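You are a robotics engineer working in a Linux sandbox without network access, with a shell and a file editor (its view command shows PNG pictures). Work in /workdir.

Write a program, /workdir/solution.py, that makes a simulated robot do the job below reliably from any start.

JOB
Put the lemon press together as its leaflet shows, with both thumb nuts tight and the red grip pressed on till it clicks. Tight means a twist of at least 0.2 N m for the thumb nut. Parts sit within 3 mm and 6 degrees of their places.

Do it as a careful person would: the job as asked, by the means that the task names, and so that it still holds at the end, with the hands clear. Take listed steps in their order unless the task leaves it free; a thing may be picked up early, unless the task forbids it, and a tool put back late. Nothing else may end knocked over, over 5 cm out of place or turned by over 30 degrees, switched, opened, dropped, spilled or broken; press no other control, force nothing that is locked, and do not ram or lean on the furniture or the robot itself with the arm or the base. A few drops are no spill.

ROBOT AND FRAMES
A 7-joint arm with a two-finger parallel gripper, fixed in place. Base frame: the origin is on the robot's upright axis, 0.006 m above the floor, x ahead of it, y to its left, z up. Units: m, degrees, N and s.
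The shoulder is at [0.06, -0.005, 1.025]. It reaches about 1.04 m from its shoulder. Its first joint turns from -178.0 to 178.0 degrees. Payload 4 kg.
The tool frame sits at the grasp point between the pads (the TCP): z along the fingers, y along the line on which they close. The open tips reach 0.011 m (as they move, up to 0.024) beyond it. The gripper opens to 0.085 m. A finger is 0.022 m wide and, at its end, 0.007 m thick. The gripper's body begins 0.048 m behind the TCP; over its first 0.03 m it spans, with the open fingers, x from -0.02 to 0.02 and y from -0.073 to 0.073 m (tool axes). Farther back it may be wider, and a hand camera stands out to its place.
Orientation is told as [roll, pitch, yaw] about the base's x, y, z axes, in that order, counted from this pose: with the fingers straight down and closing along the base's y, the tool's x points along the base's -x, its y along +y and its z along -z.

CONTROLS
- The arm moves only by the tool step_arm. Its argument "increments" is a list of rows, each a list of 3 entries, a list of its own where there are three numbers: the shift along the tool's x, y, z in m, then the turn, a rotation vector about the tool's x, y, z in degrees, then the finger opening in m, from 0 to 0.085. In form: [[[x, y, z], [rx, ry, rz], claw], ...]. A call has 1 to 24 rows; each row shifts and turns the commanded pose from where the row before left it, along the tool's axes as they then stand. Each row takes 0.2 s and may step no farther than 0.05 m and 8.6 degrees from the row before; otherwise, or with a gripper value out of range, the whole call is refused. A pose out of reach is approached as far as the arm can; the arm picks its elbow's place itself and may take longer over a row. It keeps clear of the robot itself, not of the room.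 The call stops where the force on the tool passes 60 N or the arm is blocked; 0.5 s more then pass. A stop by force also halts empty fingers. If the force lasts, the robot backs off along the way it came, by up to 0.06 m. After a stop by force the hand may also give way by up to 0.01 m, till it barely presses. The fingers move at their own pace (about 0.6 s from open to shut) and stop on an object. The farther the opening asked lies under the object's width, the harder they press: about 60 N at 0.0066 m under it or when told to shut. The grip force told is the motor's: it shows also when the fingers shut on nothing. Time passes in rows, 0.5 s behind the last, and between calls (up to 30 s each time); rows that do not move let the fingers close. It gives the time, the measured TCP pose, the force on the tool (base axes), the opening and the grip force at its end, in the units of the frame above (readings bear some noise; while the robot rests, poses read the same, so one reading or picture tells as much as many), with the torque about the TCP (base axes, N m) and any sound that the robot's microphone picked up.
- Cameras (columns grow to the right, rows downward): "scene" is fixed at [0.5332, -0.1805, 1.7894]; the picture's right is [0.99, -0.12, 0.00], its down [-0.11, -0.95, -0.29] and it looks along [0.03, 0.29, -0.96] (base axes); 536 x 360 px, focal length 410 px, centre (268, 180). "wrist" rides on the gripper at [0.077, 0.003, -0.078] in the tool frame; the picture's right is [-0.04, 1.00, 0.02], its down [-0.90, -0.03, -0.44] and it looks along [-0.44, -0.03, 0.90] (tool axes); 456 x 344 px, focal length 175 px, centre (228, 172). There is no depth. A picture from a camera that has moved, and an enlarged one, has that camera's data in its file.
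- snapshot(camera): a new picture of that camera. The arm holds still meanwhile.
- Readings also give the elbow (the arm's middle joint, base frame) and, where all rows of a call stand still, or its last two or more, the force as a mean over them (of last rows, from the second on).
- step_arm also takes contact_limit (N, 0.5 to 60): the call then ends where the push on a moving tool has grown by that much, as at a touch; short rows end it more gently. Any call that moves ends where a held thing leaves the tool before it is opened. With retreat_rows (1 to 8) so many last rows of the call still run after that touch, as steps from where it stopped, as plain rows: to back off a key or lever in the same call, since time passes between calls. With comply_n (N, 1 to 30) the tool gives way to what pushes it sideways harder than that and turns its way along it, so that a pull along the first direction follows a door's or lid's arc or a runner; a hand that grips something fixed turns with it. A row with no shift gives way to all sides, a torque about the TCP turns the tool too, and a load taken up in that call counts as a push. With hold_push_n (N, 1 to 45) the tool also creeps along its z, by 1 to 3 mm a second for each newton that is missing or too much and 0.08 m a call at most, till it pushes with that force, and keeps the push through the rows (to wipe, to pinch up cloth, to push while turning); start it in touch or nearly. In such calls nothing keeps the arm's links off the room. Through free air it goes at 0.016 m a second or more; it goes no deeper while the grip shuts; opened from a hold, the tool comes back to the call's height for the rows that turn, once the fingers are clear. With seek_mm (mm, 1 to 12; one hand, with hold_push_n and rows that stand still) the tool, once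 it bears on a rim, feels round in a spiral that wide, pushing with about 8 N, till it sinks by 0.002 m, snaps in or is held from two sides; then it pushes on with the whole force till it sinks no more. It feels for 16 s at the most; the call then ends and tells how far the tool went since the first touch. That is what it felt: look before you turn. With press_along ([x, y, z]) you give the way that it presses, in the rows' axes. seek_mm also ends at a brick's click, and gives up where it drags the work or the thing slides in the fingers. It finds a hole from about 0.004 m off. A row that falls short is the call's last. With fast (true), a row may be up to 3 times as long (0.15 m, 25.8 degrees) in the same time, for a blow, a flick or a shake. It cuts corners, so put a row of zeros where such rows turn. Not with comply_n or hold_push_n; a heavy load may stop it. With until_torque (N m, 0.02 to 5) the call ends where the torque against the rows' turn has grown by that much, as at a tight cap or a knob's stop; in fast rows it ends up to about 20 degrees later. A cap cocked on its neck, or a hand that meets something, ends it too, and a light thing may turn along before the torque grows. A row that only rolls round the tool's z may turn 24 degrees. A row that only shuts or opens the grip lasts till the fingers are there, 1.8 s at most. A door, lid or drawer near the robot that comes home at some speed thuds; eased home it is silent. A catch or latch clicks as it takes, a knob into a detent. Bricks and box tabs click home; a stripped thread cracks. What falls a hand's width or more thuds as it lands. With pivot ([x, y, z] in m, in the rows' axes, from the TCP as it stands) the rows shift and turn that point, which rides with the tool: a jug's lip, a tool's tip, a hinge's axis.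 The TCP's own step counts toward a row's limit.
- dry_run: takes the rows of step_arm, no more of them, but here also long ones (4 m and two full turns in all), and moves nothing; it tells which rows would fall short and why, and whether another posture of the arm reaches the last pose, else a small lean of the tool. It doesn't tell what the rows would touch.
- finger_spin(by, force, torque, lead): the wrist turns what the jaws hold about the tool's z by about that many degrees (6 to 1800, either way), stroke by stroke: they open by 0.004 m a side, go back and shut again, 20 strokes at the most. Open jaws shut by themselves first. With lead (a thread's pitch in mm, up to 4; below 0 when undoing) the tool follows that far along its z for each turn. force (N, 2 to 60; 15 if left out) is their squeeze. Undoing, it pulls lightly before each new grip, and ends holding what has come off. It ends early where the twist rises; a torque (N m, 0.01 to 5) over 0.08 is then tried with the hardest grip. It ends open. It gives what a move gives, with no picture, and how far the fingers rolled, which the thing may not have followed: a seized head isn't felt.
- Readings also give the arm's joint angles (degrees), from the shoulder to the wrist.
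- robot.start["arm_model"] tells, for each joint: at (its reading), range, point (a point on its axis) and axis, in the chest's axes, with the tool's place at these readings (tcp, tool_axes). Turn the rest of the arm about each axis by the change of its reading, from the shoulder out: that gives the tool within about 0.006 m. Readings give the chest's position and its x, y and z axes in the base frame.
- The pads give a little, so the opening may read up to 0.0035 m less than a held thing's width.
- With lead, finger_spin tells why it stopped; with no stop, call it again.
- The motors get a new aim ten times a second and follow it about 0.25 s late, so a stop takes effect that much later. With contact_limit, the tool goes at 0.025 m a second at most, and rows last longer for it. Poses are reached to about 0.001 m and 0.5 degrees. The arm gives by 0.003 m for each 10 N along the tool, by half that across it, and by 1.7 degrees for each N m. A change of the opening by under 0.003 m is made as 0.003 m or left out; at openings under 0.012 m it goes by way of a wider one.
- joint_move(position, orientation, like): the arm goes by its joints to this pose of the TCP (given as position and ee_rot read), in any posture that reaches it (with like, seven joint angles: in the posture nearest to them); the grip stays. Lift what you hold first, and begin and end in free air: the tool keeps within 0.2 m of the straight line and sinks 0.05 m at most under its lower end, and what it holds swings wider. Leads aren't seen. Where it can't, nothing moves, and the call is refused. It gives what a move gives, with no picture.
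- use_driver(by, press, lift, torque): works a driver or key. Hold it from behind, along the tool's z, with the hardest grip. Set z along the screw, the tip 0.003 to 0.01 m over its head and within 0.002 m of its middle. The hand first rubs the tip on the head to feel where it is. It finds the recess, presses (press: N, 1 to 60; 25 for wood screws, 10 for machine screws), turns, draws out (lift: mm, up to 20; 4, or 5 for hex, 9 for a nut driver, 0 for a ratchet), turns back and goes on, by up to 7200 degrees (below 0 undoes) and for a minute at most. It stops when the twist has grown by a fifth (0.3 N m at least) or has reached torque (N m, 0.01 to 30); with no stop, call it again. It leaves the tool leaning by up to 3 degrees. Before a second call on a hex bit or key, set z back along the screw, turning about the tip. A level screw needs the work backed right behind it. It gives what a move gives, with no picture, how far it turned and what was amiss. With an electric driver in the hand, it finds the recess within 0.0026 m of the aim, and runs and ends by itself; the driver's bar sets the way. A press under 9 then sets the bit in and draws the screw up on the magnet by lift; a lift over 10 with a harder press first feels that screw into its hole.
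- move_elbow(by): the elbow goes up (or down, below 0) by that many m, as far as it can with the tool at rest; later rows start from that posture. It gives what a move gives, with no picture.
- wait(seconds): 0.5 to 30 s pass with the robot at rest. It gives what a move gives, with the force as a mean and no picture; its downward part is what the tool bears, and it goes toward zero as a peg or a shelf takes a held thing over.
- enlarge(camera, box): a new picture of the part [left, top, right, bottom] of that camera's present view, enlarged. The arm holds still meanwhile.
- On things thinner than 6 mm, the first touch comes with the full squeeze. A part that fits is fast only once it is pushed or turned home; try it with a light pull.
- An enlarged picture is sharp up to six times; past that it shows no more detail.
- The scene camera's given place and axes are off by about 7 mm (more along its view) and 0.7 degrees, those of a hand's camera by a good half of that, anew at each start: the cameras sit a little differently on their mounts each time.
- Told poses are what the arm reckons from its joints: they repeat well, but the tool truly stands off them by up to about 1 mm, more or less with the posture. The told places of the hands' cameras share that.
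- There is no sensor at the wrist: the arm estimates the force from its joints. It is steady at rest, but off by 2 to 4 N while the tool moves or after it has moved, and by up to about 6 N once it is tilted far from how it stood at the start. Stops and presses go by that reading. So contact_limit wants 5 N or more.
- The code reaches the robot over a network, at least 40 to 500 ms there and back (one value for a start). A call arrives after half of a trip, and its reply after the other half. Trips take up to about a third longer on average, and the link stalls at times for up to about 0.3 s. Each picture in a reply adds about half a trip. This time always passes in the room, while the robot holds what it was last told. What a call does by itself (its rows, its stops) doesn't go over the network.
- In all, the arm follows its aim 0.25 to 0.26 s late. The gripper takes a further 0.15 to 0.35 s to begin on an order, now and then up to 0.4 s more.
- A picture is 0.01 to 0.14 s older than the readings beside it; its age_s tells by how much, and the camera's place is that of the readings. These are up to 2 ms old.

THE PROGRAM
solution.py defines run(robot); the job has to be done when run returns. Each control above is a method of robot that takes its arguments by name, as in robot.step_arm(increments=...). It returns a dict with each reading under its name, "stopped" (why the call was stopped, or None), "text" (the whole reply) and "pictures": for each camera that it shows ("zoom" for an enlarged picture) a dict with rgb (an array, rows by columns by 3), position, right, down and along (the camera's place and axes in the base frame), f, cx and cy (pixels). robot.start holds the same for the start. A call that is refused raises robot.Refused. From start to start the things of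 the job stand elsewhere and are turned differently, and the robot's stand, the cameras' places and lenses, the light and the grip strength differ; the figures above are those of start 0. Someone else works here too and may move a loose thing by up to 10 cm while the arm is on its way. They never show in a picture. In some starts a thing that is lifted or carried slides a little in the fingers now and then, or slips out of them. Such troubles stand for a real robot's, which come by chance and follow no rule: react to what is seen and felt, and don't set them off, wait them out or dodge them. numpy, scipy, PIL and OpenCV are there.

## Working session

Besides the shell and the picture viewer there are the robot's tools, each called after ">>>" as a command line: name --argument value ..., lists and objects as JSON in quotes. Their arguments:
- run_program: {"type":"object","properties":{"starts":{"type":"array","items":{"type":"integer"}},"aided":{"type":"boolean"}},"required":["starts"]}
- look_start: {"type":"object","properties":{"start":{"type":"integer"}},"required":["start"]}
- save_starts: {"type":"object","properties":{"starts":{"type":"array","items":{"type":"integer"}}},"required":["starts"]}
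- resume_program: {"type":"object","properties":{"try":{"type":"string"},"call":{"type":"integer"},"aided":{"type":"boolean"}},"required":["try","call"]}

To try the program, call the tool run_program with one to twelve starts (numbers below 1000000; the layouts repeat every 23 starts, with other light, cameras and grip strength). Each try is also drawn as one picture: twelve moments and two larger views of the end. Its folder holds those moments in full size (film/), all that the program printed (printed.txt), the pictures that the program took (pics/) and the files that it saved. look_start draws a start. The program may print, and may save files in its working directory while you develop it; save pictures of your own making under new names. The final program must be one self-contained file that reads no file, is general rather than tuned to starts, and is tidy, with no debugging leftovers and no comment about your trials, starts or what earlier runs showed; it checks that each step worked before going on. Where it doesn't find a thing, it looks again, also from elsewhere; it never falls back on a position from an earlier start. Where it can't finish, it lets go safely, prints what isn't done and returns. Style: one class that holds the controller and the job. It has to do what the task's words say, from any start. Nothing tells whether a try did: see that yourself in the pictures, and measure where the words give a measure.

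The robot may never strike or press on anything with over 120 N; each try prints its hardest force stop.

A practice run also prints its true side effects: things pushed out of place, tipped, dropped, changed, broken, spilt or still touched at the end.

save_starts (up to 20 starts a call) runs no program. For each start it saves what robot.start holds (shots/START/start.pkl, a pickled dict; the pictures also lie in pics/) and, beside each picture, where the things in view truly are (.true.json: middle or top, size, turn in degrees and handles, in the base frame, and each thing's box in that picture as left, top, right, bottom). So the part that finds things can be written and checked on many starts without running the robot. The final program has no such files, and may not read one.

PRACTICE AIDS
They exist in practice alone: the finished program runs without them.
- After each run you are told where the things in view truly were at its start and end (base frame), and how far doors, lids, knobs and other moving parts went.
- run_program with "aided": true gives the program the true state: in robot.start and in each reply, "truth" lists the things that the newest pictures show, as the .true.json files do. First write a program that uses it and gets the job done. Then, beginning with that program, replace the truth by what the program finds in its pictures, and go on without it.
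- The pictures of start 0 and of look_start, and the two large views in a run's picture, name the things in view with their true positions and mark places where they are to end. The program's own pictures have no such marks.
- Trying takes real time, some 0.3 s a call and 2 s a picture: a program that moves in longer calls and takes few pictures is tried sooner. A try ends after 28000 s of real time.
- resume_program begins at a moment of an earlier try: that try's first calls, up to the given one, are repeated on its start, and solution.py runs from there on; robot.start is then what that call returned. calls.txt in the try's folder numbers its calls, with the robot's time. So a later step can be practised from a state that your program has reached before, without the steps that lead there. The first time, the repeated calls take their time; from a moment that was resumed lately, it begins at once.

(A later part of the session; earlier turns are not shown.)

```bash
cd /workdir && cat src/20_vision.py src/24_search.py src/30_hand.py
```

```text
# ---------------------------------------------------------------- pictures

def project(view, points):
    """Pixel places and depths of points of the base frame."""
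    local = (points - view.eye) @ view.axes.T
    depth = np.maximum(local[..., 2:], 1e-3)
    return view.f * local[..., :2] / depth + view.centre, depth[..., 0]


def ray_of(view, pixels):
    flat = (pixels - view.centre) / view.f
    return unit(np.c_[flat, np.ones(len(flat))] @ view.axes)


def in_picture(view, pixels, border=2):
    size = np.array(view.rgb.shape[1::-1])
    return ((pixels > border) & (pixels < size - 1 - border)).all(-1)


def sample(image, pixels):
    """Values of an image at a two-dimensional array of pixel places."""
    return cv2.remap(image, pixels.astype(np.float32), None, cv2.INTER_LINEAR)


def camera_pose(picture):
    return frame(picture["position"],
                 np.c_[picture["right"], picture["down"], picture["along"]])


def carried(view, tool):
    """A view's camera as it would stand with the tool at this pose."""
    change = tool @ inv(view.tool)
    return altered(view, eye=apply(change, view.eye), tool=tool,
                   axes=view.axes @ change[:3, :3].T)


def make_view(picture, mount):
    """A picture with its camera's data, corrected by the error of the mount.

    Its contrast holds the products xx, xy and yy of the colour gradient, in
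    units of the picture's own grain.
    """
    axes = camera_pose(picture)[:3, :3].T
    rgb = np.ascontiguousarray(picture["rgb"], np.uint8)
    tone = cv2.GaussianBlur(rgb.astype(np.float32), (0, 0), 0.8)
    light = 32 * (cv2.GaussianBlur(tone, (0, 0), 6) + 30)
    dx, dy = (cv2.Scharr(tone, -1, *way) / light for way in ((1, 0), (0, 1)))
    contrast = np.dstack([(a * b).sum(2)
                          for a, b in ((dx, dx), (dx, dy), (dy, dy))])
    grain = np.percentile((contrast[..., 0] + contrast[..., 2])[::3, ::3], 35)
    return SimpleNamespace(
        rgb=rgb, white=np.percentile(tone[::4, ::4].max(2), 90) + 1,
        contrast=contrast / np.float32(max(grain, 1e-5)),
        eye=picture["position"] + mount[3:] @ axes,
        axes=spin(mount[:3]) @ axes, f=picture["f"],
        centre=np.array([picture["cx"], picture["cy"]]) - 0.5,
        tool=picture["tool"], opening=picture["opening"], load=picture["load"])


def in_sight(view, points, others=()):
    """Which points are in the picture, and not behind the hand or others."""
    seen = in_picture(view, project(view, points)[0])
    to_tool = inv(view.tool)
    start, eye = apply(to_tool, points)[:, None], apply(to_tool, view.eye)
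    boxes = np.vstack([finger_boxes(view.opening), BODY_BOXES[:2]])
    near, far = ((boxes[:, side] + grow - start) / (eye - start + 1e-12)
                 for side, grow in ((0, -0.6 * MM), (1, 0.6 * MM)))
    enter, leave = np.minimum(near, far).max(2), np.maximum(near, far).min(2)
    seen &= ~((enter < leave) & (leave > 0)).any(1)
    lifted = points + unit(view.eye - points) * 1.5 * MM
    for other in [*others, *view.load]:
        if seen.any():
            seen[seen] = ~other.solid.hides(to_local(other, lifted[seen]),
                                            to_local(other, view.eye))
    return seen


def lines_of(thing, eye):
    """A thing's edges as an eye sees them, in the base frame. Those that are
    faint while it stands and mirrors the table show well when it lies."""
    points, along, weight = edges_seen(thing.solid, to_local(thing, eye))
    return (to_world(thing, points), along @ thing.pose[:3, :3].T,
            weight ** (1 if lean(thing.pose) < 60 else 0.2))


def edge_matches(thing, view, reach, others):
    """The model's visible edge points and the picture's edges near each."""
    points, along, weight = lines_of(thing, view.eye)
    seen = in_sight(view, points, others)
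    if seen.sum() < 8:
        return None
    points, along, weight = points[seen], along[seen], weight[seen]
    pixels, depth = project(view, points)
    size = depth / view.f
    ahead = (project(view, points + along * 0.1 * MM)[0] - pixels) / (0.1 * MM)
    weight = weight * np.clip(np.linalg.norm(ahead, axis=1) * size, 0.05, 1)
    ahead = unit(ahead)
    normal = ahead[:, ::-1] * [1, -1]
    span = int(np.clip(reach / np.median(size), 4, 60))
    steps = np.arange(-span - 1, span + 2)
    places = pixels[:, None] + steps[:, None] * normal[:, None]
    xx, xy, yy = np.mean([sample(view.contrast, places + d * ahead[:, None])
                          for d in (-1.5, 0, 1.5)], axis=0).transpose(2, 0, 1)
    nx, ny = normal.T[:, :, None]
    across = np.maximum(nx * nx * xx + 2 * nx * ny * xy + ny * ny * yy, 0)
    quality = across / (across + 8) * (across / (xx + yy + 1e-6)) ** 6
    slope = np.sqrt(across)
    left, middle, right = slope[:, :-2], slope[:, 1:-1], slope[:, 2:]
    strongest = cv2.dilate(middle, np.ones((1, 7), np.uint8)) + 1e-6
    quality = (quality[:, 1:-1] * (middle >= left) * (middle > right)
               * np.minimum(1, 2.5 * middle / strongest) ** 2)
    offset = steps[1:-1] + np.clip(
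        0.5 * (left - right) / (left - 2 * middle + right - 1e-9), -0.5, 0.5)
    best = np.argsort(-quality, axis=1)[:, :8]
    plane = np.c_[normal, -(normal * (pixels - view.centre)).sum(1) / view.f]
    gradient = plane @ view.axes
    arm = points - thing.pose[:3, 3]
    return SimpleNamespace(
        offset=np.take_along_axis(offset, best, 1) * size[:, None],
        quality=np.take_along_axis(quality, best, 1), size=size, weight=weight,
        pixels=pixels, normal=normal,
        jacobian=np.c_[gradient, np.cross(arm, gradient),
                       (arm * gradient).sum(1)])


def fit(thing, views, freedom, reach=4 * MM, others=()):
    """The thing moved so that its edges lie on those of the pictures.

    Each row of freedom is one likely error of the given pose: a shift, a turn
    about the thing's origin and a change of size. The result's support is the
    share of its visible edges that the pictures show, weakest that share in
    the worst direction, evidence their amount, and odds that amount less what
    the other edges tell against it.
    """
    thing = altered(thing, support=0.0, weakest=0.0, evidence=0.0, odds=0.0)
    outline = skin_of(thing)[::7]
    views = [v for v in views if in_picture(v, project(v, outline)[0]).any()]
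    gone = np.zeros(len(freedom))
    for blur in (reach / 2, reach / 4, reach / 10, 0):
        found = [edge_matches(thing, view, 2.5 * blur + 0.8 * MM, others)
                 for view in views]
        found = [match for match in found if match]
        if not found:
            return thing
        offset, quality, size, weight, jacobian = (
            np.concatenate([getattr(match, name) for match in found])
            for name in ("offset", "quality", "size", "weight", "jacobian"))
        jacobian = jacobian @ freedom.T
        sharp = np.hypot(0.6 * size, thing.rough)
        step = np.zeros(len(freedom))
        for shrink in np.linspace(1, 0.5, 7):
            sigma = np.hypot(sharp, blur * shrink)
            miss = (offset - (jacobian @ step)[:, None]) / sigma[:, None]
            vote = quality * np.exp(-0.5 * miss ** 2)
            total = vote.sum(1) + 1e-9
            aim = (vote * offset).sum(1) / total
            trust = 0.1 * weight * total / (total + 0.25) / sigma ** 2
            stiffness = (jacobian.T * trust) @ jacobian + np.eye(len(step))
            step = np.linalg.solve(stiffness, jacobian.T @ (trust * aim) - gone)
        gone += step
        change = step @ freedom
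        thing.pose = frame(thing.pose[:3, 3] + change[:3],
                           spin(change[3:6]) @ thing.pose[:3, :3])
        thing.scale *= 1 + change[6]
    thing.evidence = weight @ vote.max(1)
    thing.support = thing.evidence / weight.sum()
    thing.odds = thing.evidence - 0.45 * weight.sum()
    ways = np.concatenate([match.jacobian[:, :3] for match in found])
    shown, expected = ((ways.T * weight * share) @ ways + least * np.eye(3)
                       for share, least in ((vote.max(1), 0.1), (1, 0.2)))
    thing.weakest = eigvalsh(shown, expected)[0]
    return thing


def leeway(shift, rise, tilt=0.0, yaw=0.0, size=0.0, pivot=(0, 0, 0)):
    """Freedom for a fit: mm sideways and up, degrees about a pivot, size."""
    spread = np.r_[np.array([shift, shift, rise]) * MM,
                   np.radians([tilt, tilt, yaw]), size]
    freedom = np.diag(spread)[spread > 0]
    freedom[:, :3] += np.cross(pivot, freedom[:, 3:6])
    return freedom


# ------------------------------------------------------------------ search

WAYS = 8    # directions that edges are sorted into


def level_edges(view, slack):
    """Per pixel, how strong an edge lies near it in each level direction, and
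    how much that pixel counts, both in percent."""
    xx, xy, yy = view.contrast.transpose(2, 0, 1)
    power = np.hypot(xx - yy, 2 * xy)
    angle = 0.5 * np.arctan2(2 * xy, xx - yy)
    pixels = np.dstack(np.meshgrid(*map(np.arange, power.shape[::-1])))
    normal = np.dstack([np.cos(angle), np.sin(angle)])
    plane = np.dstack([normal, -(normal * (pixels - view.centre)).sum(2) / view.f])
    plane = plane @ view.axes
    off = (np.arctan2(plane[..., 1:2], plane[..., :1])
           - np.arange(WAYS) * np.pi / WAYS).astype(np.float32)
    ridge = power / (cv2.dilate(power, np.ones((5, 5), np.uint8)) + 1e-6)
    strength = power / (power + 25) * np.minimum(1, 1.6 * ridge)
    size = 2 * int(slack * view.f / 0.4 + 0.5) + 1
    edges = cv2.dilate(strength[..., None] * np.cos(off) ** 8,
                       cv2.getStructuringElement(cv2.MORPH_ELLIPSE, (size, size)))
    edges = cv2.GaussianBlur(edges, (0, 0), 0.3 * size)
    edges -= 0.5 * np.roll(edges, WAYS // 2, 2)
    coarse = pixels[4::8, 4::8]
    rays = ray_of(view, coarse.reshape(-1, 2))
    counts = in_sight(view, view.eye + 0.4 * rays) * np.maximum(-rays[:, 2], 0) ** 3
    counts = cv2.resize(counts.reshape(coarse.shape[:2]).astype(np.float32),
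                        power.shape[::-1])[..., None]
    return np.round(100 * np.dstack([edges * counts, counts])).astype(np.int8)


def edge_space(views, centre, half, cell):
    """A square of the table, seen from above in level slices.

    An edge that truly lies at a slice's height shows there in all the views.
    """
    corner, size = centre[:2] - half, int(2 * half / cell)
    maps = [level_edges(view, 0.6 * cell) for view in views]

    @functools.lru_cache(None)
    def layer(index):
        total = np.zeros((size, size, WAYS + 1), np.int16)
        for view, edges in zip(views, maps):
            lens = np.c_[view.f * np.eye(3, 2), np.r_[view.centre, 1]]
            origin = np.r_[corner, 2 * cell * index] - view.eye
            total += cv2.warpPerspective(
                edges, lens @ view.axes @ np.c_[cell * np.eye(3, 2), origin],
                (size, size), flags=cv2.INTER_NEAREST | cv2.WARP_INVERSE_MAP)
        share = total[..., :WAYS] * (np.float32(100) / (total[..., WAYS:] + 40))
        return share.transpose(2, 0, 1).astype(np.int8, order="C")

    return SimpleNamespace(views=views, corner=corner, size=size, cell=cell,
                           layer=layer)


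def match_everywhere(space, thing):
    """How well the thing's top view fits at each place of the space."""
    points, along, weight = lines_of(thing, 3 * UP)
    weight = weight * (along[:, :2] ** 2).sum(1) ** 2
    chosen = np.searchsorted(np.cumsum(weight) / weight.sum(),
                             (np.arange(64) + 0.5) / 64)
    ways = np.round(np.arctan2(along[:, 0], -along[:, 1]) / np.pi * WAYS) % WAYS
    cells = np.c_[np.round(points / space.cell / [1, 1, 2]), ways].astype(int)
    pad, size = abs(cells[:, :2]).max(), space.size
    total = np.zeros((size + 2 * pad,) * 2, np.int16)
    for x, y, level, way in cells[chosen]:
        total[pad - y:, pad - x:][:size, :size] += space.layer(level)[way]
    return total[pad:-pad, pad:-pad] / np.float32(6400)


def resting(thing, floor):
    sunk = floor - skin_of(thing)[:, 2].min()
    return altered(thing, pose=shifted(thing.pose, UP * sunk))


def proposals(space, name, scale, floors, tilts):
    """The likeliest places and attitudes of a kind of thing, the best first."""
    model = make_thing(name, frame(), scale)
    attitudes = []
    for floor, tilt in itertools.product(floors, tilts):
        yaws = (range(0, 180, 3) if KINDS[name].period == 180
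                else range(0, 360, 10) if tilt % 180 else [0])
        attitudes += [resting(swung(model, turn("z", yaw) @ turn("y", tilt)), floor)
                      for yaw in yaws]
    best = np.zeros((space.size,) * 2, np.float32)
    which = np.zeros(best.shape, int)
    for index, thing in enumerate(attitudes):
        score = match_everywhere(space, thing)
        which[score > best] = index
        best = np.maximum(best, score)
    for _ in range(60):
        _, score, _, spot = cv2.minMaxLoc(best)
        thing = attitudes[which[spot[::-1]]]
        place = np.r_[space.corner + np.array(spot) * space.cell, 0]
        yield altered(thing, pose=shifted(thing.pose, place), score=score)
        cv2.circle(best, spot, int(0.012 / space.cell), 0, -1)


def off_colour(thing, views):
    """How far the thing's colour in the views lies outside that of its kind."""
    points = skin_of(thing)
    normals = thing.solid.skin[:, 3:] @ thing.pose[:3, :3].T
    tones = [np.zeros((1, 3))]
    for view in views:
        seen = (unit(view.eye - points) * normals).sum(1) > 0.4
        seen[seen] = in_sight(view, points[seen], [thing])
        if seen.any():
            pixels = project(view, points[seen])[0]
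            tones.append(sample(view.rgb, pixels[None])[0] / view.white)
    tone = np.median(np.vstack(tones), axis=0)
    hue, saturation, value = colorsys.rgb_to_hsv(*tone)
    usual, spread, palest, deepest, lightest = COLOURS[KINDS[thing.name].colour]
    return (max(abs(wrap(360 * hue - usual)) - spread, 0) / 100
            + max(palest - saturation, saturation - deepest, value - lightest, 0))


def overlap(a, b):
    """Whether two finds take up the same room."""
    def mostly_within(inner, outer):
        skin = skin_of(outer).astype(np.float32)
        hull = cv2.convexHull(skin[:, :2].copy())
        inside = [cv2.pointPolygonTest(hull, (x, y), False) > 0
                  and skin[:, 2].min() - 0.01 < z < skin[:, 2].max() + 0.01
                  for x, y, z in skin_of(inner)[::5]]
        return np.mean(inside) > 0.35

    return (np.linalg.norm(middle_of(a) - middle_of(b)) < 0.2
            and (mostly_within(a, b) or mostly_within(b, a)))


def best_fit(guesses, views, freedom, reach=4 * MM, others=()):
    return max((fit(guess, views, freedom, reach, others) for guess in guesses),
               key=lambda found: found.support)


def yawed(thing):
    """Guesses that cover the ways in which a lobed thing may be turned."""
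    return [altered(thing, pose=thing.pose @ frame(axes=turn("z", yaw)))
            for yaw in ((0, -20, 20) if KINDS[thing.name].period == 60 else (0,))]


def rocked(thing):
    """Guesses that cover the ways in which a rounded thing may stand."""
    tilts = KINDS[thing.name].tilts[1:]
    upright = swung(thing, spin(swing(thing.pose[:3, 2], UP)))
    return [thing] + [upright] * len(tilts) + [
        swung(upright, turn("z", yaw) @ turn("y", tilt))
        for tilt in tilts for yaw in range(0, 360, 45)]


def overturned(thing):
    """Guesses that have a thing the other way up, with much the same outline."""
    if 180 not in KINDS[thing.name].fallen:
        return []
    return [swung(thing, spin(np.pi * thing.pose[:3, 0]), to_world(thing, UP * height))
            for height in (KINDS[thing.name].height / 2, HOLDS[thing.name].height)]


def measure(thing, views, others=()):
    """A thing fitted to the views: upright, unless it plainly leans."""
    pivot = middle_of(thing) - thing.pose[:3, 3]
    leaning = best_fit(yawed(thing), views, leeway(3, 4, 10, 10, pivot=pivot),
                       5 * MM, others)
    if lean(leaning.pose) > 20:
        return leaning
    upright = fit(swung(leaning, spin(swing(leaning.pose[:3, 2], UP))), views,
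                  leeway(3, 3, 0, 5 * bool(KINDS[thing.name].period)),
                  4 * MM, others)
    plain = (lean(leaning.pose) > KINDS[thing.name].least_lean
             and leaning.support > upright.support + 0.04)
    return leaning if plain else upright


def attitude_of(thing, views, others):
    """A thing measured in that one of its attitudes which the views show."""
    best = max((measure(guess, views, others) for guess in rocked(thing)),
               key=lambda found: found.support)
    fits = [best] + [measure(guess, views, others) for guess in overturned(best)]
    return max(fits, key=lambda found: (found.support > SEEN,
                                        found.odds + 2 * found.pose[2, 2]))


def find_base(space, scale, floors):
    """The base that fits the views best, with its size."""
    guesses = itertools.islice(proposals(space, "base", scale, floors, [0]), 5)
    base = best_fit([altered(guess, rough=0.5 * MM) for guess in guesses],
                    space.views, leeway(4, 6, 0, 4, 0.03), 8 * MM)
    return fit(make_thing("base", base.pose, base.scale), space.views,
               leeway(2, 2, 0, 2, 0.02))


def candidates(space, name, scale, floors, tilts, known, count=6):
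    """Proposals that are not among the known things, each fitted and judged."""
    fresh = (thing for thing in proposals(space, name, scale, floors, tilts)
             if not any(overlap(thing, other) for other in known))
    found = []
    for guess in itertools.islice(fresh, count):
        thing = measure(altered(guess, rough=0.6 * MM), space.views)
        sunk = min(floors) - skin_of(thing)[:, 2].min()
        thing.merit = ((thing.support + 2 * thing.weakest) / 3
                       * min(1, thing.evidence / 25)
                       - off_colour(thing, space.views)
                       - 20 * max(sunk - 4 * MM, -sunk - PEG, 0))
        found.append(altered(thing, rough=guess.rough))
    return found


def spots_amid(space, things, table):
    """Places of the table amid the things: x, y and how strong the strongest
    edge near each is, be it of a board, a peg or a part."""
    levels = np.round((table + np.linspace(0, PEG, 4)) / space.cell / 2)
    edges = np.max([space.layer(int(level)) for level in levels], (0, 1))
    size = int(0.05 / space.cell)
    edges = cv2.dilate(edges.astype(np.float32) / 100,
                       cv2.getStructuringElement(cv2.MORPH_ELLIPSE, (size, size)))
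    cells = [(thing.pose[:2, 3] - space.corner) / space.cell for thing in things]
    amid = cv2.fillConvexPoly(np.zeros(edges.shape, np.uint8),
                              cv2.convexHull(np.int32(cells)), 1)
    rows, columns = 5 * np.array(np.nonzero(amid[::5, ::5]))
    return np.c_[space.corner + np.c_[columns, rows] * space.cell,
                 edges[rows, columns]]


# -------------------------------------------------------------------- hand

def tip_reach(opening):
    """How far the finger tips stand beyond the TCP."""
    return np.sqrt(0.05715 ** 2 - (opening / 2 - 0.0052) ** 2) - 0.0323


def finger_boxes(opening):
    """Low and high corners of boxes round the fingers, in the tool frame."""
    gap, tip = opening / 2 / MM, tip_reach(opening) / MM
    boxes = np.array([
        [[-11, gap, tip - 38], [11, gap + 7.5, tip]],
        [[-11, gap + 6, tip - 45], [11, gap + 15, tip - 14]],
        [[-19, gap + 6, tip - 75], [19, gap + 32, tip - 38]]])
    mirrored = np.sort(boxes * [1, -1, 1], axis=1)
    return np.vstack([boxes, mirrored]) * MM


OPEN = 0.085
RELEASE = 5 * MM    # by this much the fingers open beyond a part to let it go
DOWN = np.diag([-1.0, 1.0, -1.0])
SHOULDER = np.array([0.06, -0.005, 1.025])
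UPPER_ARM, FOREARM, WRIST_BACK = 0.4208, 0.3144, 0.3095
WRIST_RANGE = (0.245, 0.729)
WRIST_SWING = 125   # degrees of the last joint, either way, that a stroke uses
BODY_BOXES = MM * np.array([
    [[-20, -62, -95], [20, 62, -48]],       # knuckles
    [[-38, -26, -145], [38, 26, -80]],      # round housing, as a cross
    [[-26, -38, -145], [26, 38, -80]],
    [[-62, -19, -130], [-30, 19, -88]],     # plug
    [[30, -8, -110], [75, 8, -82]],         # camera bracket
    [[62, -19, -110], [104, 19, -70]],      # camera
    [[35, -48, -185], [74, 48, -140]],      # the arm's own sensor head
    [[-42, -42, -270], [42, 42, -140]],     # wrist
    [[-60, -60, -360], [60, 60, -260]]])
FOREARM_BOX = MM * np.array([[[-50, -50, -50], [50, 50, 250]]])


def hand_axes(heading, pitch=0.0):
    """Tool axes with the camera toward heading; pitch swings it over the TCP."""
    return turn("z", heading + 180) @ DOWN @ turn("y", pitch)


def wrist_of(pose):
    """Place of the wrist's centre, from the shoulder."""
    return pose[:3, 3] - WRIST_BACK * pose[:3, 2] - SHOULDER


def posture(pose):
    """A tool pose's slant as a rotation vector, and its camera's heading.

    The heading lies within half a turn of the arm's own, as the last joint does.
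    """
    slant = swing(-UP, pose[:3, 2])
    arm = bearing(wrist_of(pose))
    return slant, arm + wrap(bearing(spin(-slant) @ pose[:3, 0]) - arm)


def between(start, goal, pace=0.045):
    """Poses on the way to goal, each at most one row from the last."""
    (slant, heading), (end_slant, end_heading) = posture(start), posture(goal)
    way = goal[:3, 3] - start[:3, 3]
    degrees = (abs(end_heading - heading)
               + np.degrees(np.linalg.norm(end_slant - slant)))
    count = int(max(np.linalg.norm(way) / pace, degrees / 8.4)) + 1
    return [frame(start[:3, 3] + share * way,
                  spin(slant + share * (end_slant - slant))
                  @ hand_axes(heading + share * (end_heading - heading)))
            for share in np.arange(1, count + 1) / count]


def thinned(poses):
    """The poses after the first, without those that one row can pass over."""
    kept = [poses[0]]
    for pose, after in zip(poses[1:], poses[2:]):
        here, row = inv(kept[-1]) @ pose, inv(kept[-1]) @ after
        if (np.linalg.norm(row[:3, 3]) > 0.042
                or angle_between(kept[-1], after) > 8.5
                or np.linalg.norm(np.cross(here[:3, 3], unit(row[:3, 3]))) > MM):
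            kept.append(pose)
    return kept[1:] + poses[-1:]


def forearm_of(pose):
    """The way that the forearm points, with the elbow up."""
    wrist = wrist_of(pose)
    span = np.linalg.norm(wrist)
    cos = (span ** 2 + FOREARM ** 2 - UPPER_ARM ** 2) / (2 * span * FOREARM)
    under = unit(wrist * wrist[2] / span ** 2 - UP)
    return wrist / span * cos + under * np.sqrt(max(1 - cos ** 2, 0))


def in_reach(pose):
    wrist = wrist_of(pose)
    return (WRIST_RANGE[0] < np.linalg.norm(wrist) < WRIST_RANGE[1]
            and pose[2, 2] < -0.15 and forearm_of(pose) @ pose[:3, 2] > -0.38
            and abs(posture(pose)[1] - bearing(wrist)) < 160)


def within_reach(pose):
    """The pose, shifted level by as much as brings it within the arm's reach."""
    wrist = wrist_of(pose)
    limits = np.sqrt(np.maximum(np.square(WRIST_RANGE) - wrist[2] ** 2, 0.04))
    out = np.linalg.norm(wrist[:2])
    return shifted(pose, unit(wrist * LEVEL) * (np.clip(out, *limits) - out))


def shadow(pose, boxes, points, margin):
    """How far near points lie outside each face of the space above each box.

    Gives that for the upright faces and the lower ones, and the latter's slopes.
    """
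    sides = np.cross(pose[:3, :3].T, UP)
    sides = unit(sides[np.linalg.norm(sides, axis=1) > 0.01])
    under = -pose[:3, :3].T * np.copysign(1, pose[2, :3, None])
    normals = np.vstack([sides, -sides, under])
    faces = (boxes[..., None] * (normals @ pose[:3, :3]).T).max(1).sum(1)
    depth = normals @ points.T - normals @ pose[:3, 3:]
    near = (depth[:-3] < faces.max(0)[:-3, None] + margin).all(0)
    outside = np.subtract(depth.compress(near, 1)[:, None], faces.T[..., None],
                          order="C", dtype=np.float32)
    return outside[:-3].max(0), outside[-3:], abs(under[:, 2, None, None]) + 1e-9


def clearances(pose, boxes, points, most=0.03):
    """The room that each box has from the points on its way down to a pose."""
    points = points[points[:, 2] > lowest(pose, boxes) - most]
    aside, below, _ = shadow(pose, boxes, points, most)
    return np.maximum(aside, below.max(0)).min(1, initial=most)


def headroom(pose, boxes, points, margin):
    """How far the boxes must rise to pass over the points by the margin."""
    points = points[points[:, 2] > lowest(pose, boxes) - margin]
    aside, below, slope = shadow(pose, boxes, points, margin)
    return ((margin - below) / slope).min(0)[aside < margin].max(initial=0)


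def lowest(pose, boxes):
    return pose[2, 3] + (boxes * pose[2, :3]).min(1).sum(1).min()


def grasp_of(part, heading, pitch):
    """The tool's pose in the frame of a part that it holds."""
    how = HOLDS[part.name]
    axes = hand_axes(heading, pitch)
    ahead = [5.2 * MM * np.sin(np.radians(-2 * pitch)) * (how.bite < 7 * MM), 0,
             tip_reach(how.width * part.scale) - how.bite]
    return frame(UP * how.height * part.scale - axes @ ahead, axes)


def polar_pose(azimuth, radius, height, heading, pitch):
    place = SHOULDER * LEVEL + turn("z", azimuth) @ [radius, 0, height]
    return frame(place, hand_axes(azimuth + heading, pitch))
```

```bash
cd /workdir && cat src/50_arm.py src/55_find.py
```

```text
# --------------------------------------------------------------------- job

class LemonPressJob:
    """Controller of the arm and its camera, and the assembly done with them.

    A RuntimeError is a setback, after which the step is tried again from how
    things then stand. A TimeoutError ends the job.
    """

    def __init__(self, robot):
        self.robot = robot
        self.sounds = ""
        self.knocks = 0
        self.twists = []        # the wrist's readings while a nut is turned
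        self.claw = OPEN        # the opening that the fingers are told to hold
        self.read(robot.start)
        self.aim = self.tool    # the pose that the arm is told to hold
        self.lens = dict(robot.start["pictures"]["wrist"], tool=self.tool,
                         opening=OPEN, load=[])
        self.set_mount(np.zeros(6))
        self.table = WORK_HEIGHTS[0]
        self.base = self.leaflet = self.spots = None
        self.loose, self.seated = [], []
        self.held = None        # its pose is told in the tool frame
        self.strayed = None     # a part that isn't where it last was
        self.misses = []        # all parts that weren't where they were thought
        self.balked = []        # poses of the tool that failed in this step

    # ------------------------------------------------------------- the arm

    def read(self, reply):
        axes = Rotation.from_euler("xyz", reply["ee_rot"], degrees=True)
        self.tool = frame(reply["position"], axes.as_matrix() @ DOWN)
        self.opening = reply["opening"]
        self.wrist = reply["joint angles"][6]
        self.stopped = reply.get("stopped") or ""
        self.gripping = "left the tool" not in self.stopped and (
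            reply["grasp_force"] > 4 or self.opening > self.claw + 2.5 * MM)
        self.sounds += reply.get("heard") or ""
        self.reply = reply

    def row_to(self, pose):
        """The row from the aim to a pose, as finely as the arm takes it."""
        row = inv(self.aim) @ pose
        shift, angles = row[:3, 3].round(4), np.degrees(rotvec(row[:3, :3])).round(2)
        self.aim = self.aim @ frame(shift, spin(np.radians(angles)))
        return [shift.tolist(), angles.tolist(), self.claw]

    def follow(self, poses, **how):
        """Runs one row for each pose; tells whether the arm got there."""
        for first in range(0, len(poses), 24):
            rows = [self.row_to(pose) for pose in poses[first:first + 24]]
            self.read(self.robot.step_arm(increments=rows, **how))
            short = (self.stopped or angle_between(self.aim, self.tool) > 4
                     or np.linalg.norm((self.aim - self.tool)[:3, 3]) > 0.01)
            if short:
                self.aim = (at_height(self.aim, self.tool[2, 3])
                            if "contact_limit" in how else self.tool)
            if self.held and not self.gripping:
                self.strayed, self.held = self.in_hand()[0], None
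                raise RuntimeError("it slipped out of the fingers")
            if "passed its limit" in self.stopped:
                self.knocks += 1
                if self.knocks > 1:
                    raise TimeoutError("the hand keeps meeting something unseen")
            if short:
                return False
        return True

    def move(self, goal, pace=0.045, **how):
        return self.follow(between(self.aim, goal, pace), **how)

    def trim(self):
        """In free air: takes what the tool stands off its aim into account."""
        error = inv(self.aim) @ self.tool
        gain = 0.5 if np.linalg.norm(error[:3, 3]) < 1.3 * MM else 0.85
        self.aim = self.aim @ frame(gain * error[:3, 3],
                                    spin(gain * rotvec(error[:3, :3])))

    def settle(self, goal, tolerance):
        """Brings the measured pose of the TCP, or of a held part, to the goal."""
        point = self.held.pose if self.held else frame()
        for _ in range(4):
            self.move(goal, 0.01)
            error = ((self.tool - goal) @ point)[:3, 3]
            require(np.linalg.norm(error) < 4 * MM, "the hand is held back")
            if np.hypot(*error[:2]) < tolerance:
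                break
            self.trim()

    def descend(self, by, pace, limit):
        """Goes straight down, unless it meets something; tells how far short."""
        goal = self.tool[2, 3] - by
        while by > 0.5 * MM:
            self.move(shifted(self.aim, -UP * by), pace, contact_limit=limit)
            short = self.tool[2, 3] - goal
            if short < 1.5 * MM:
                return short
            if self.tool[2, 3] - self.aim[2, 3] > 1.5 * MM:
                self.move(at_height(self.aim, self.tool[2, 3] - 0.5 * MM))
            if by - short < 2 * MM:
                return short
            by = short
        return 0

    def set_claw(self, opening):
        self.claw = float(np.clip(opening, 0, OPEN))
        self.follow([self.aim])

    def roll(self, by, pace=22, lead=0.0, **how):
        """Rolls the tool about its own axis, going along it by lead each turn."""
        angles = np.linspace(0, by, int(abs(by) / pace) + 2)[1:]
        self.follow([self.aim @ frame(UP * lead * angle / 360, turn("z", angle))
                     for angle in angles], **how)

    def unwind(self):
        """Rises over all things and brings the joints well within their ranges."""
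        self.rise(WORK_HEIGHTS[1] + 0.12)
        if self.tool[2, 3] > WORK_HEIGHTS[1] + 0.1:
            azimuth = bearing(wrist_of(self.tool))
            place = polar_pose(azimuth, 0.48, self.tool[2, 3], 0, 0)[:3, 3]
            with contextlib.suppress(self.robot.Refused):
                self.read(self.robot.joint_move(
                    position=place.tolist(), orientation=[0, 0, wrap(azimuth + 180)],
                    like=[azimuth, 25, 0, 55, 0, 100, 0]))
                self.aim = self.tool
        self.roll(self.wrist)

    # ---------------------------------------------------------- the camera

    def set_mount(self, mount):
        self.mount = mount
        self.sample_view = make_view(self.lens, mount)

    def view_from(self, tool):
        """The camera's data as they would be with the tool at this pose."""
        return altered(carried(self.sample_view, tool), opening=self.opening,
                       load=self.in_hand(tool))

    def picture(self, points=None, zoom=6.0):
        """A picture from the hand, enlarged round the points that are given."""
        if points is None:
            picture = self.robot.snapshot(camera="wrist")["pictures"]["wrist"]
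        else:
            pixels = project(self.view_from(self.tool), np.atleast_2d(points))[0]
            middle = np.array([self.lens["cx"], self.lens["cy"]])
            low, high = np.clip([pixels.min(0), pixels.max(0)], 0, 2 * middle)
            share = ((0.6 * (high - low) + 5) / middle).max()
            half = middle * np.clip(share, 1 / zoom, 0.95)
            spot = np.clip((low + high) / 2, half, 2 * middle - half)
            box = np.r_[spot - half, spot + half].tolist()
            reply = self.robot.enlarge(camera="wrist", box=box)
            picture = reply["pictures"]["zoom"]
        self.tool = (camera_pose(picture) @ inv(camera_pose(self.lens))
                     @ self.lens["tool"])
        return dict(picture, tool=self.tool, opening=self.opening,
                    load=self.in_hand())

    def view(self, points=None, zoom=6.0):
        return make_view(self.picture(points, zoom), self.mount)

    # ------------------------------------------------------ keeping clear

    def press(self):
        return [self.base] + self.seated

    def in_hand(self, tool=None):
        """The held part, if any, as it stands in the base frame."""
        tool = self.tool if tool is None else tool
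        return [altered(part, pose=tool @ part.pose)
                for part in [self.held] if part]

    def neighbours(self, part):
        return [thing for thing in self.press() + self.loose
                if thing is not part and apart(thing.pose, part.pose) < 0.2]

    def obstacles(self, but=None):
        things = self.press() + self.loose + [self.leaflet, self.strayed]
        return np.vstack([np.zeros((0, 3))] + [skin_of(thing) for thing in things
                                               if thing and thing is not but])

    def clear_height(self, pose, points, margin):
        """The least height of the TCP at which hand and load pass over all."""
        boxes = [BODY_BOXES, finger_boxes(self.opening), finger_boxes(self.claw)]
        if self.held:
            skin = skin_of(self.held)
            boxes.append([[skin.min(0), skin.max(0)]])
        boxes = np.vstack(boxes)
        return pose[2, 3] + max(headroom(pose, boxes, points, margin),
                                self.table + PEG + margin - lowest(pose, boxes))

    def clear(self, pose, margin=0.014):
        """The nearest pose above this one that is in reach and in free air."""
        points = self.obstacles()
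        for _ in range(3):
            height = self.clear_height(pose, points, margin)
            pose = within_reach(at_height(pose, height))
        return pose

    def way_to(self, goal):
        """Poses that lead up, over whatever is in the way, and down to the goal."""
        points = self.obstacles()
        way = [self.aim] + between(self.aim, goal, 0.02)
        margin = 0.025 if len(way) > 8 else 0.01
        for _ in range(2):
            need = [self.clear_height(pose, points, margin) for pose in way]
            need = np.max([need, np.r_[need[1:], 0], np.r_[0, need[:-1]]], 0)
            need = np.minimum(np.maximum.accumulate(need),
                              np.maximum.accumulate(need[::-1])[::-1])
            way = [within_reach(at_height(*pair)) for pair in zip(way, need)]
        poses = [self.aim]
        for pose in way + [goal]:
            poses += between(poses[-1], pose, 0.02)
        return thinned(poses) + [goal] * STILL_ROWS

    def travel(self, goal):
        there = self.follow(self.way_to(goal))
        if not (there or self.stopped):     # a joint has come to its end
            self.unwind()
            there = self.follow(self.way_to(goal))
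        if not there:
            self.balked.append(goal)
            raise RuntimeError("the arm was stopped on its way")
        self.raise_elbow()
        self.trim()

    def raise_elbow(self):
        """Undoes the elbow's sinking to one side in the course of long moves."""
        top = SHOULDER + wrist_of(self.aim) - FOREARM * forearm_of(self.aim)
        sunk = top[2] - self.reply["elbow"][2]
        if sunk > 0.07:
            with contextlib.suppress(self.robot.Refused):
                self.robot.move_elbow(by=round(sunk - 0.01, 3))
                self.follow([self.aim])

    def rise(self, height=0.0):
        """Goes straight up to a height, and at least to above the press."""
        height = max(self.aim[2, 3], self.table + 0.28, height)
        self.follow([within_reach(pose) for pose in
                     between(self.aim, at_height(self.aim, height), 0.02)])
        self.trim()

    def unease(self, pose, openings, points):
        """The cost of working at a pose; infinite where the hand has no room."""
        if lowest(pose, BODY_BOXES) < self.table + PEG:
            return np.inf
        fingers = np.vstack([finger_boxes(opening) for opening in openings])
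        slim = fingers[:, 1, 0] < 0.015
        shafts = fingers[slim] - [[0, 0, 0], [0, 0, 7 * MM]]
        room = clearances(pose, np.vstack(
            [fingers[slim], shafts, fingers[~slim], BODY_BOXES]), points) / MM
        tips, shaft, body = map(min, np.split(room, [slim.sum(), 2 * slim.sum()]))
        wrist = wrist_of(pose)
        forearm = frame(SHOULDER + wrist, spin(swing(UP, -forearm_of(pose))))
        if tips < 0.3 or body < 4 or clearances(forearm, FOREARM_BOX, points) < 0:
            return np.inf
        slant, heading = posture(pose)
        alike = sum((pose[:3, 1] @ other[:3, 1]) ** 6 for other in self.balked
                    if apart(pose, other) < 0.06)
        return (12 * np.exp(-shaft / 2.5) + 20 * np.exp(-body / 6) + 10 * alike
                + 3 * np.exp(-tips) + 4 * slant @ slant
                + 0.1 * max(abs(heading - bearing(wrist)) - 110, 0)
                + 60 * max(np.linalg.norm(wrist) - 0.68, 0))

    # ----------------------------------------------------------- searching

    def spot_base(self):
        """The base's bearing, roughly, from wide views of the robot's front."""
        views = []
        for i, azimuth in enumerate(range(30, -31, -15)):
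            radius, pitch = (0.58, 36) if i % 2 else (0.5, 18)
            self.travel(polar_pose(azimuth, radius, WORK_HEIGHTS[1] + 0.07, 0, pitch))
            views.append(self.view())
        space = edge_space(views, SHOULDER + [0.45, 0, 0], 0.7, 4 * MM)
        guesses = proposals(space, "base", USUAL_SCALE, TABLE_HEIGHTS[::2], [0])
        best = max(itertools.islice(guesses, 8),
                   key=lambda guess: guess.score - 0.3 * off_colour(guess, views))
        return bearing(best.pose[:3, 3] - SHOULDER)

    def sweep(self, azimuth):
        """Wide and enlarged pictures of the table to both sides of a bearing."""
        wide, tiles = [], []
        for heading, stops in ((-90, range(-38, 63, 20)), (90, range(52, -49, -20))):
            for i, stop in enumerate(stops):
                self.travel(self.clear(polar_pose(
                    azimuth + stop, 0.55, WORK_HEIGHTS[1] + 0.03, heading,
                    6 if i % 2 else 18)))
                wide.append(self.picture())
                under = bearing(self.view_from(self.tool).eye - SHOULDER)
                for radius in (0.41, 0.75):
                    spot = polar_pose(under, radius, TABLE_HEIGHTS.mean(), 0, 0)
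                    tiles.append(self.picture(spot[:3, 3], 2))
        return wide, tiles

    def pad_pictures(self):
        return [self.picture(apply(self.tool, [0, side * 0.046, -0.01]), 2.6)
                for side in (-1, 1)]

    def survey(self):
        """Calibrates the camera and finds the base, the leaflet and the parts."""
        self.unwind()
        pictures, tiles, pads = [], [], self.pad_pictures()
        for azimuth in (self.spot_base(), -25, 25):
            pads += self.pad_pictures()
            wide, more = self.sweep(azimuth)
            pictures, tiles = pictures + wide + more, tiles + more
            mount, features = calibrate(pictures)
            mount = mount_by_pads(pads + self.pad_pictures(), mount)
            views = [make_view(tile, mount) for tile in tiles]
            space = edge_space(views, SHOULDER + [0.45, 0, 0], 0.7, 4 * MM)
            base = find_base(space, USUAL_SCALE, TABLE_HEIGHTS)
            if base.support > SEEN:
                break
        else:
            raise TimeoutError("the base is nowhere to be seen")
        self.set_mount(mount)
        self.base, self.table = base, base.pose[2, 3]
        self.leaflet = leaflet_among(features, self.table)
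        space = self.take_stock(views, base.pose[:3, 3], 0.64)
        self.spots = spots_amid(space, [base] + self.loose, self.table)

    def missing(self, name):
        things = self.press() + self.loose + self.in_hand()
        return KINDS[name].count - sum(thing.name == name for thing in things)

    def take_stock(self, views, centre, half, least=0.2):
        """Adds those of the missing parts that the views show round a centre."""
        space = edge_space(views, centre, half, 2 * MM)
        for attitudes, name in itertools.product(("tilts", "fallen"), KINDS):
            if not self.missing(name):
                continue
            floors = self.table + np.array(
                [0, BOARD, RAIL] if KINDS[name].period == 180 else [0, BOARD])
            found = [part for tilt in getattr(KINDS[name], attitudes)
                     for part in candidates(space, name, self.base.scale, floors,
                                            [tilt], self.press() + self.loose)]
            for part in found:
                part.merit -= 0.15 * sum(miss.name == name and overlap(miss, part)
                                         for miss in self.misses)
            for part in sorted(found, key=lambda part: -part.merit):
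                if (part.merit > least and self.missing(name)
                        and not any(overlap(part, other) for other in self.loose)):
                    self.loose.append(part)
        return space

    def look_round(self, spot):
        """Views from above of the table round a spot."""
        spot = np.r_[spot[:2], self.table]
        azimuth = bearing(spot - SHOULDER)
        side = np.copysign(1, posture(self.aim)[1] - azimuth)
        views = []
        for out, aside in ((-1, -1), (1, -1), (1, 0), (-1, 0), (-1, 1), (1, 1)):
            offset = turn("z", azimuth) @ [0.06 * out, 0.1 * (aside - side), 0.29]
            self.travel(self.clear(frame(spot + offset,
                                         hand_axes(azimuth + 90 * side, 15))))
            views.append(self.view(spot, 1.5))
        return views

    def search(self, name):
        """Looks for a missing part near where it last was, then everywhere."""
        strayed, self.strayed = self.strayed, None
        if strayed:
            spot = strayed.pose[:3, 3]
            self.take_stock(self.look_round(spot), spot, 0.24)
        if self.missing(name):
            spot = self.base.pose[:3, 3]
            _, tiles = self.sweep(bearing(spot - SHOULDER) + np.random.uniform(-9, 9))
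            views = [make_view(tile, self.mount) for tile in tiles]
            for least in (0.2, 0.08):
                self.take_stock(views, spot, 0.7, least)

    def lose(self, part):
        """Counts a loose part as strayed, and its place as doubtful."""
        self.loose = [other for other in self.loose if other is not part]
        self.strayed = part
        self.misses.append(part)

    def shift_press(self, pose):
        """Moves the press so that its base comes to this pose."""
        change = pose @ inv(self.base.pose)
        for thing in self.press():
            thing.pose = change @ thing.pose

    def confirm_press(self, base):
        if base.support < 0.7 * SEEN:
            self.find_press()

    def find_press(self):
        """Finds the press anew, which sets the step back."""
        spot = self.base.pose[:3, 3]
        space = edge_space(self.look_round(spot), spot, 0.25, 4 * MM)
        base = find_base(space, self.base.scale, [self.table])
        require(base.support > 0.5 * SEEN, "the press is nowhere to be seen")
        yaw = wrap(bearing(base.pose[:, 0]) - bearing(self.base.pose[:, 0]), 180)
        self.shift_press(frame(np.r_[base.pose[:2, 3], self.table],
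                               turn("z", yaw) @ self.base.pose[:3, :3]))
        raise RuntimeError("the press was not in its place")
```

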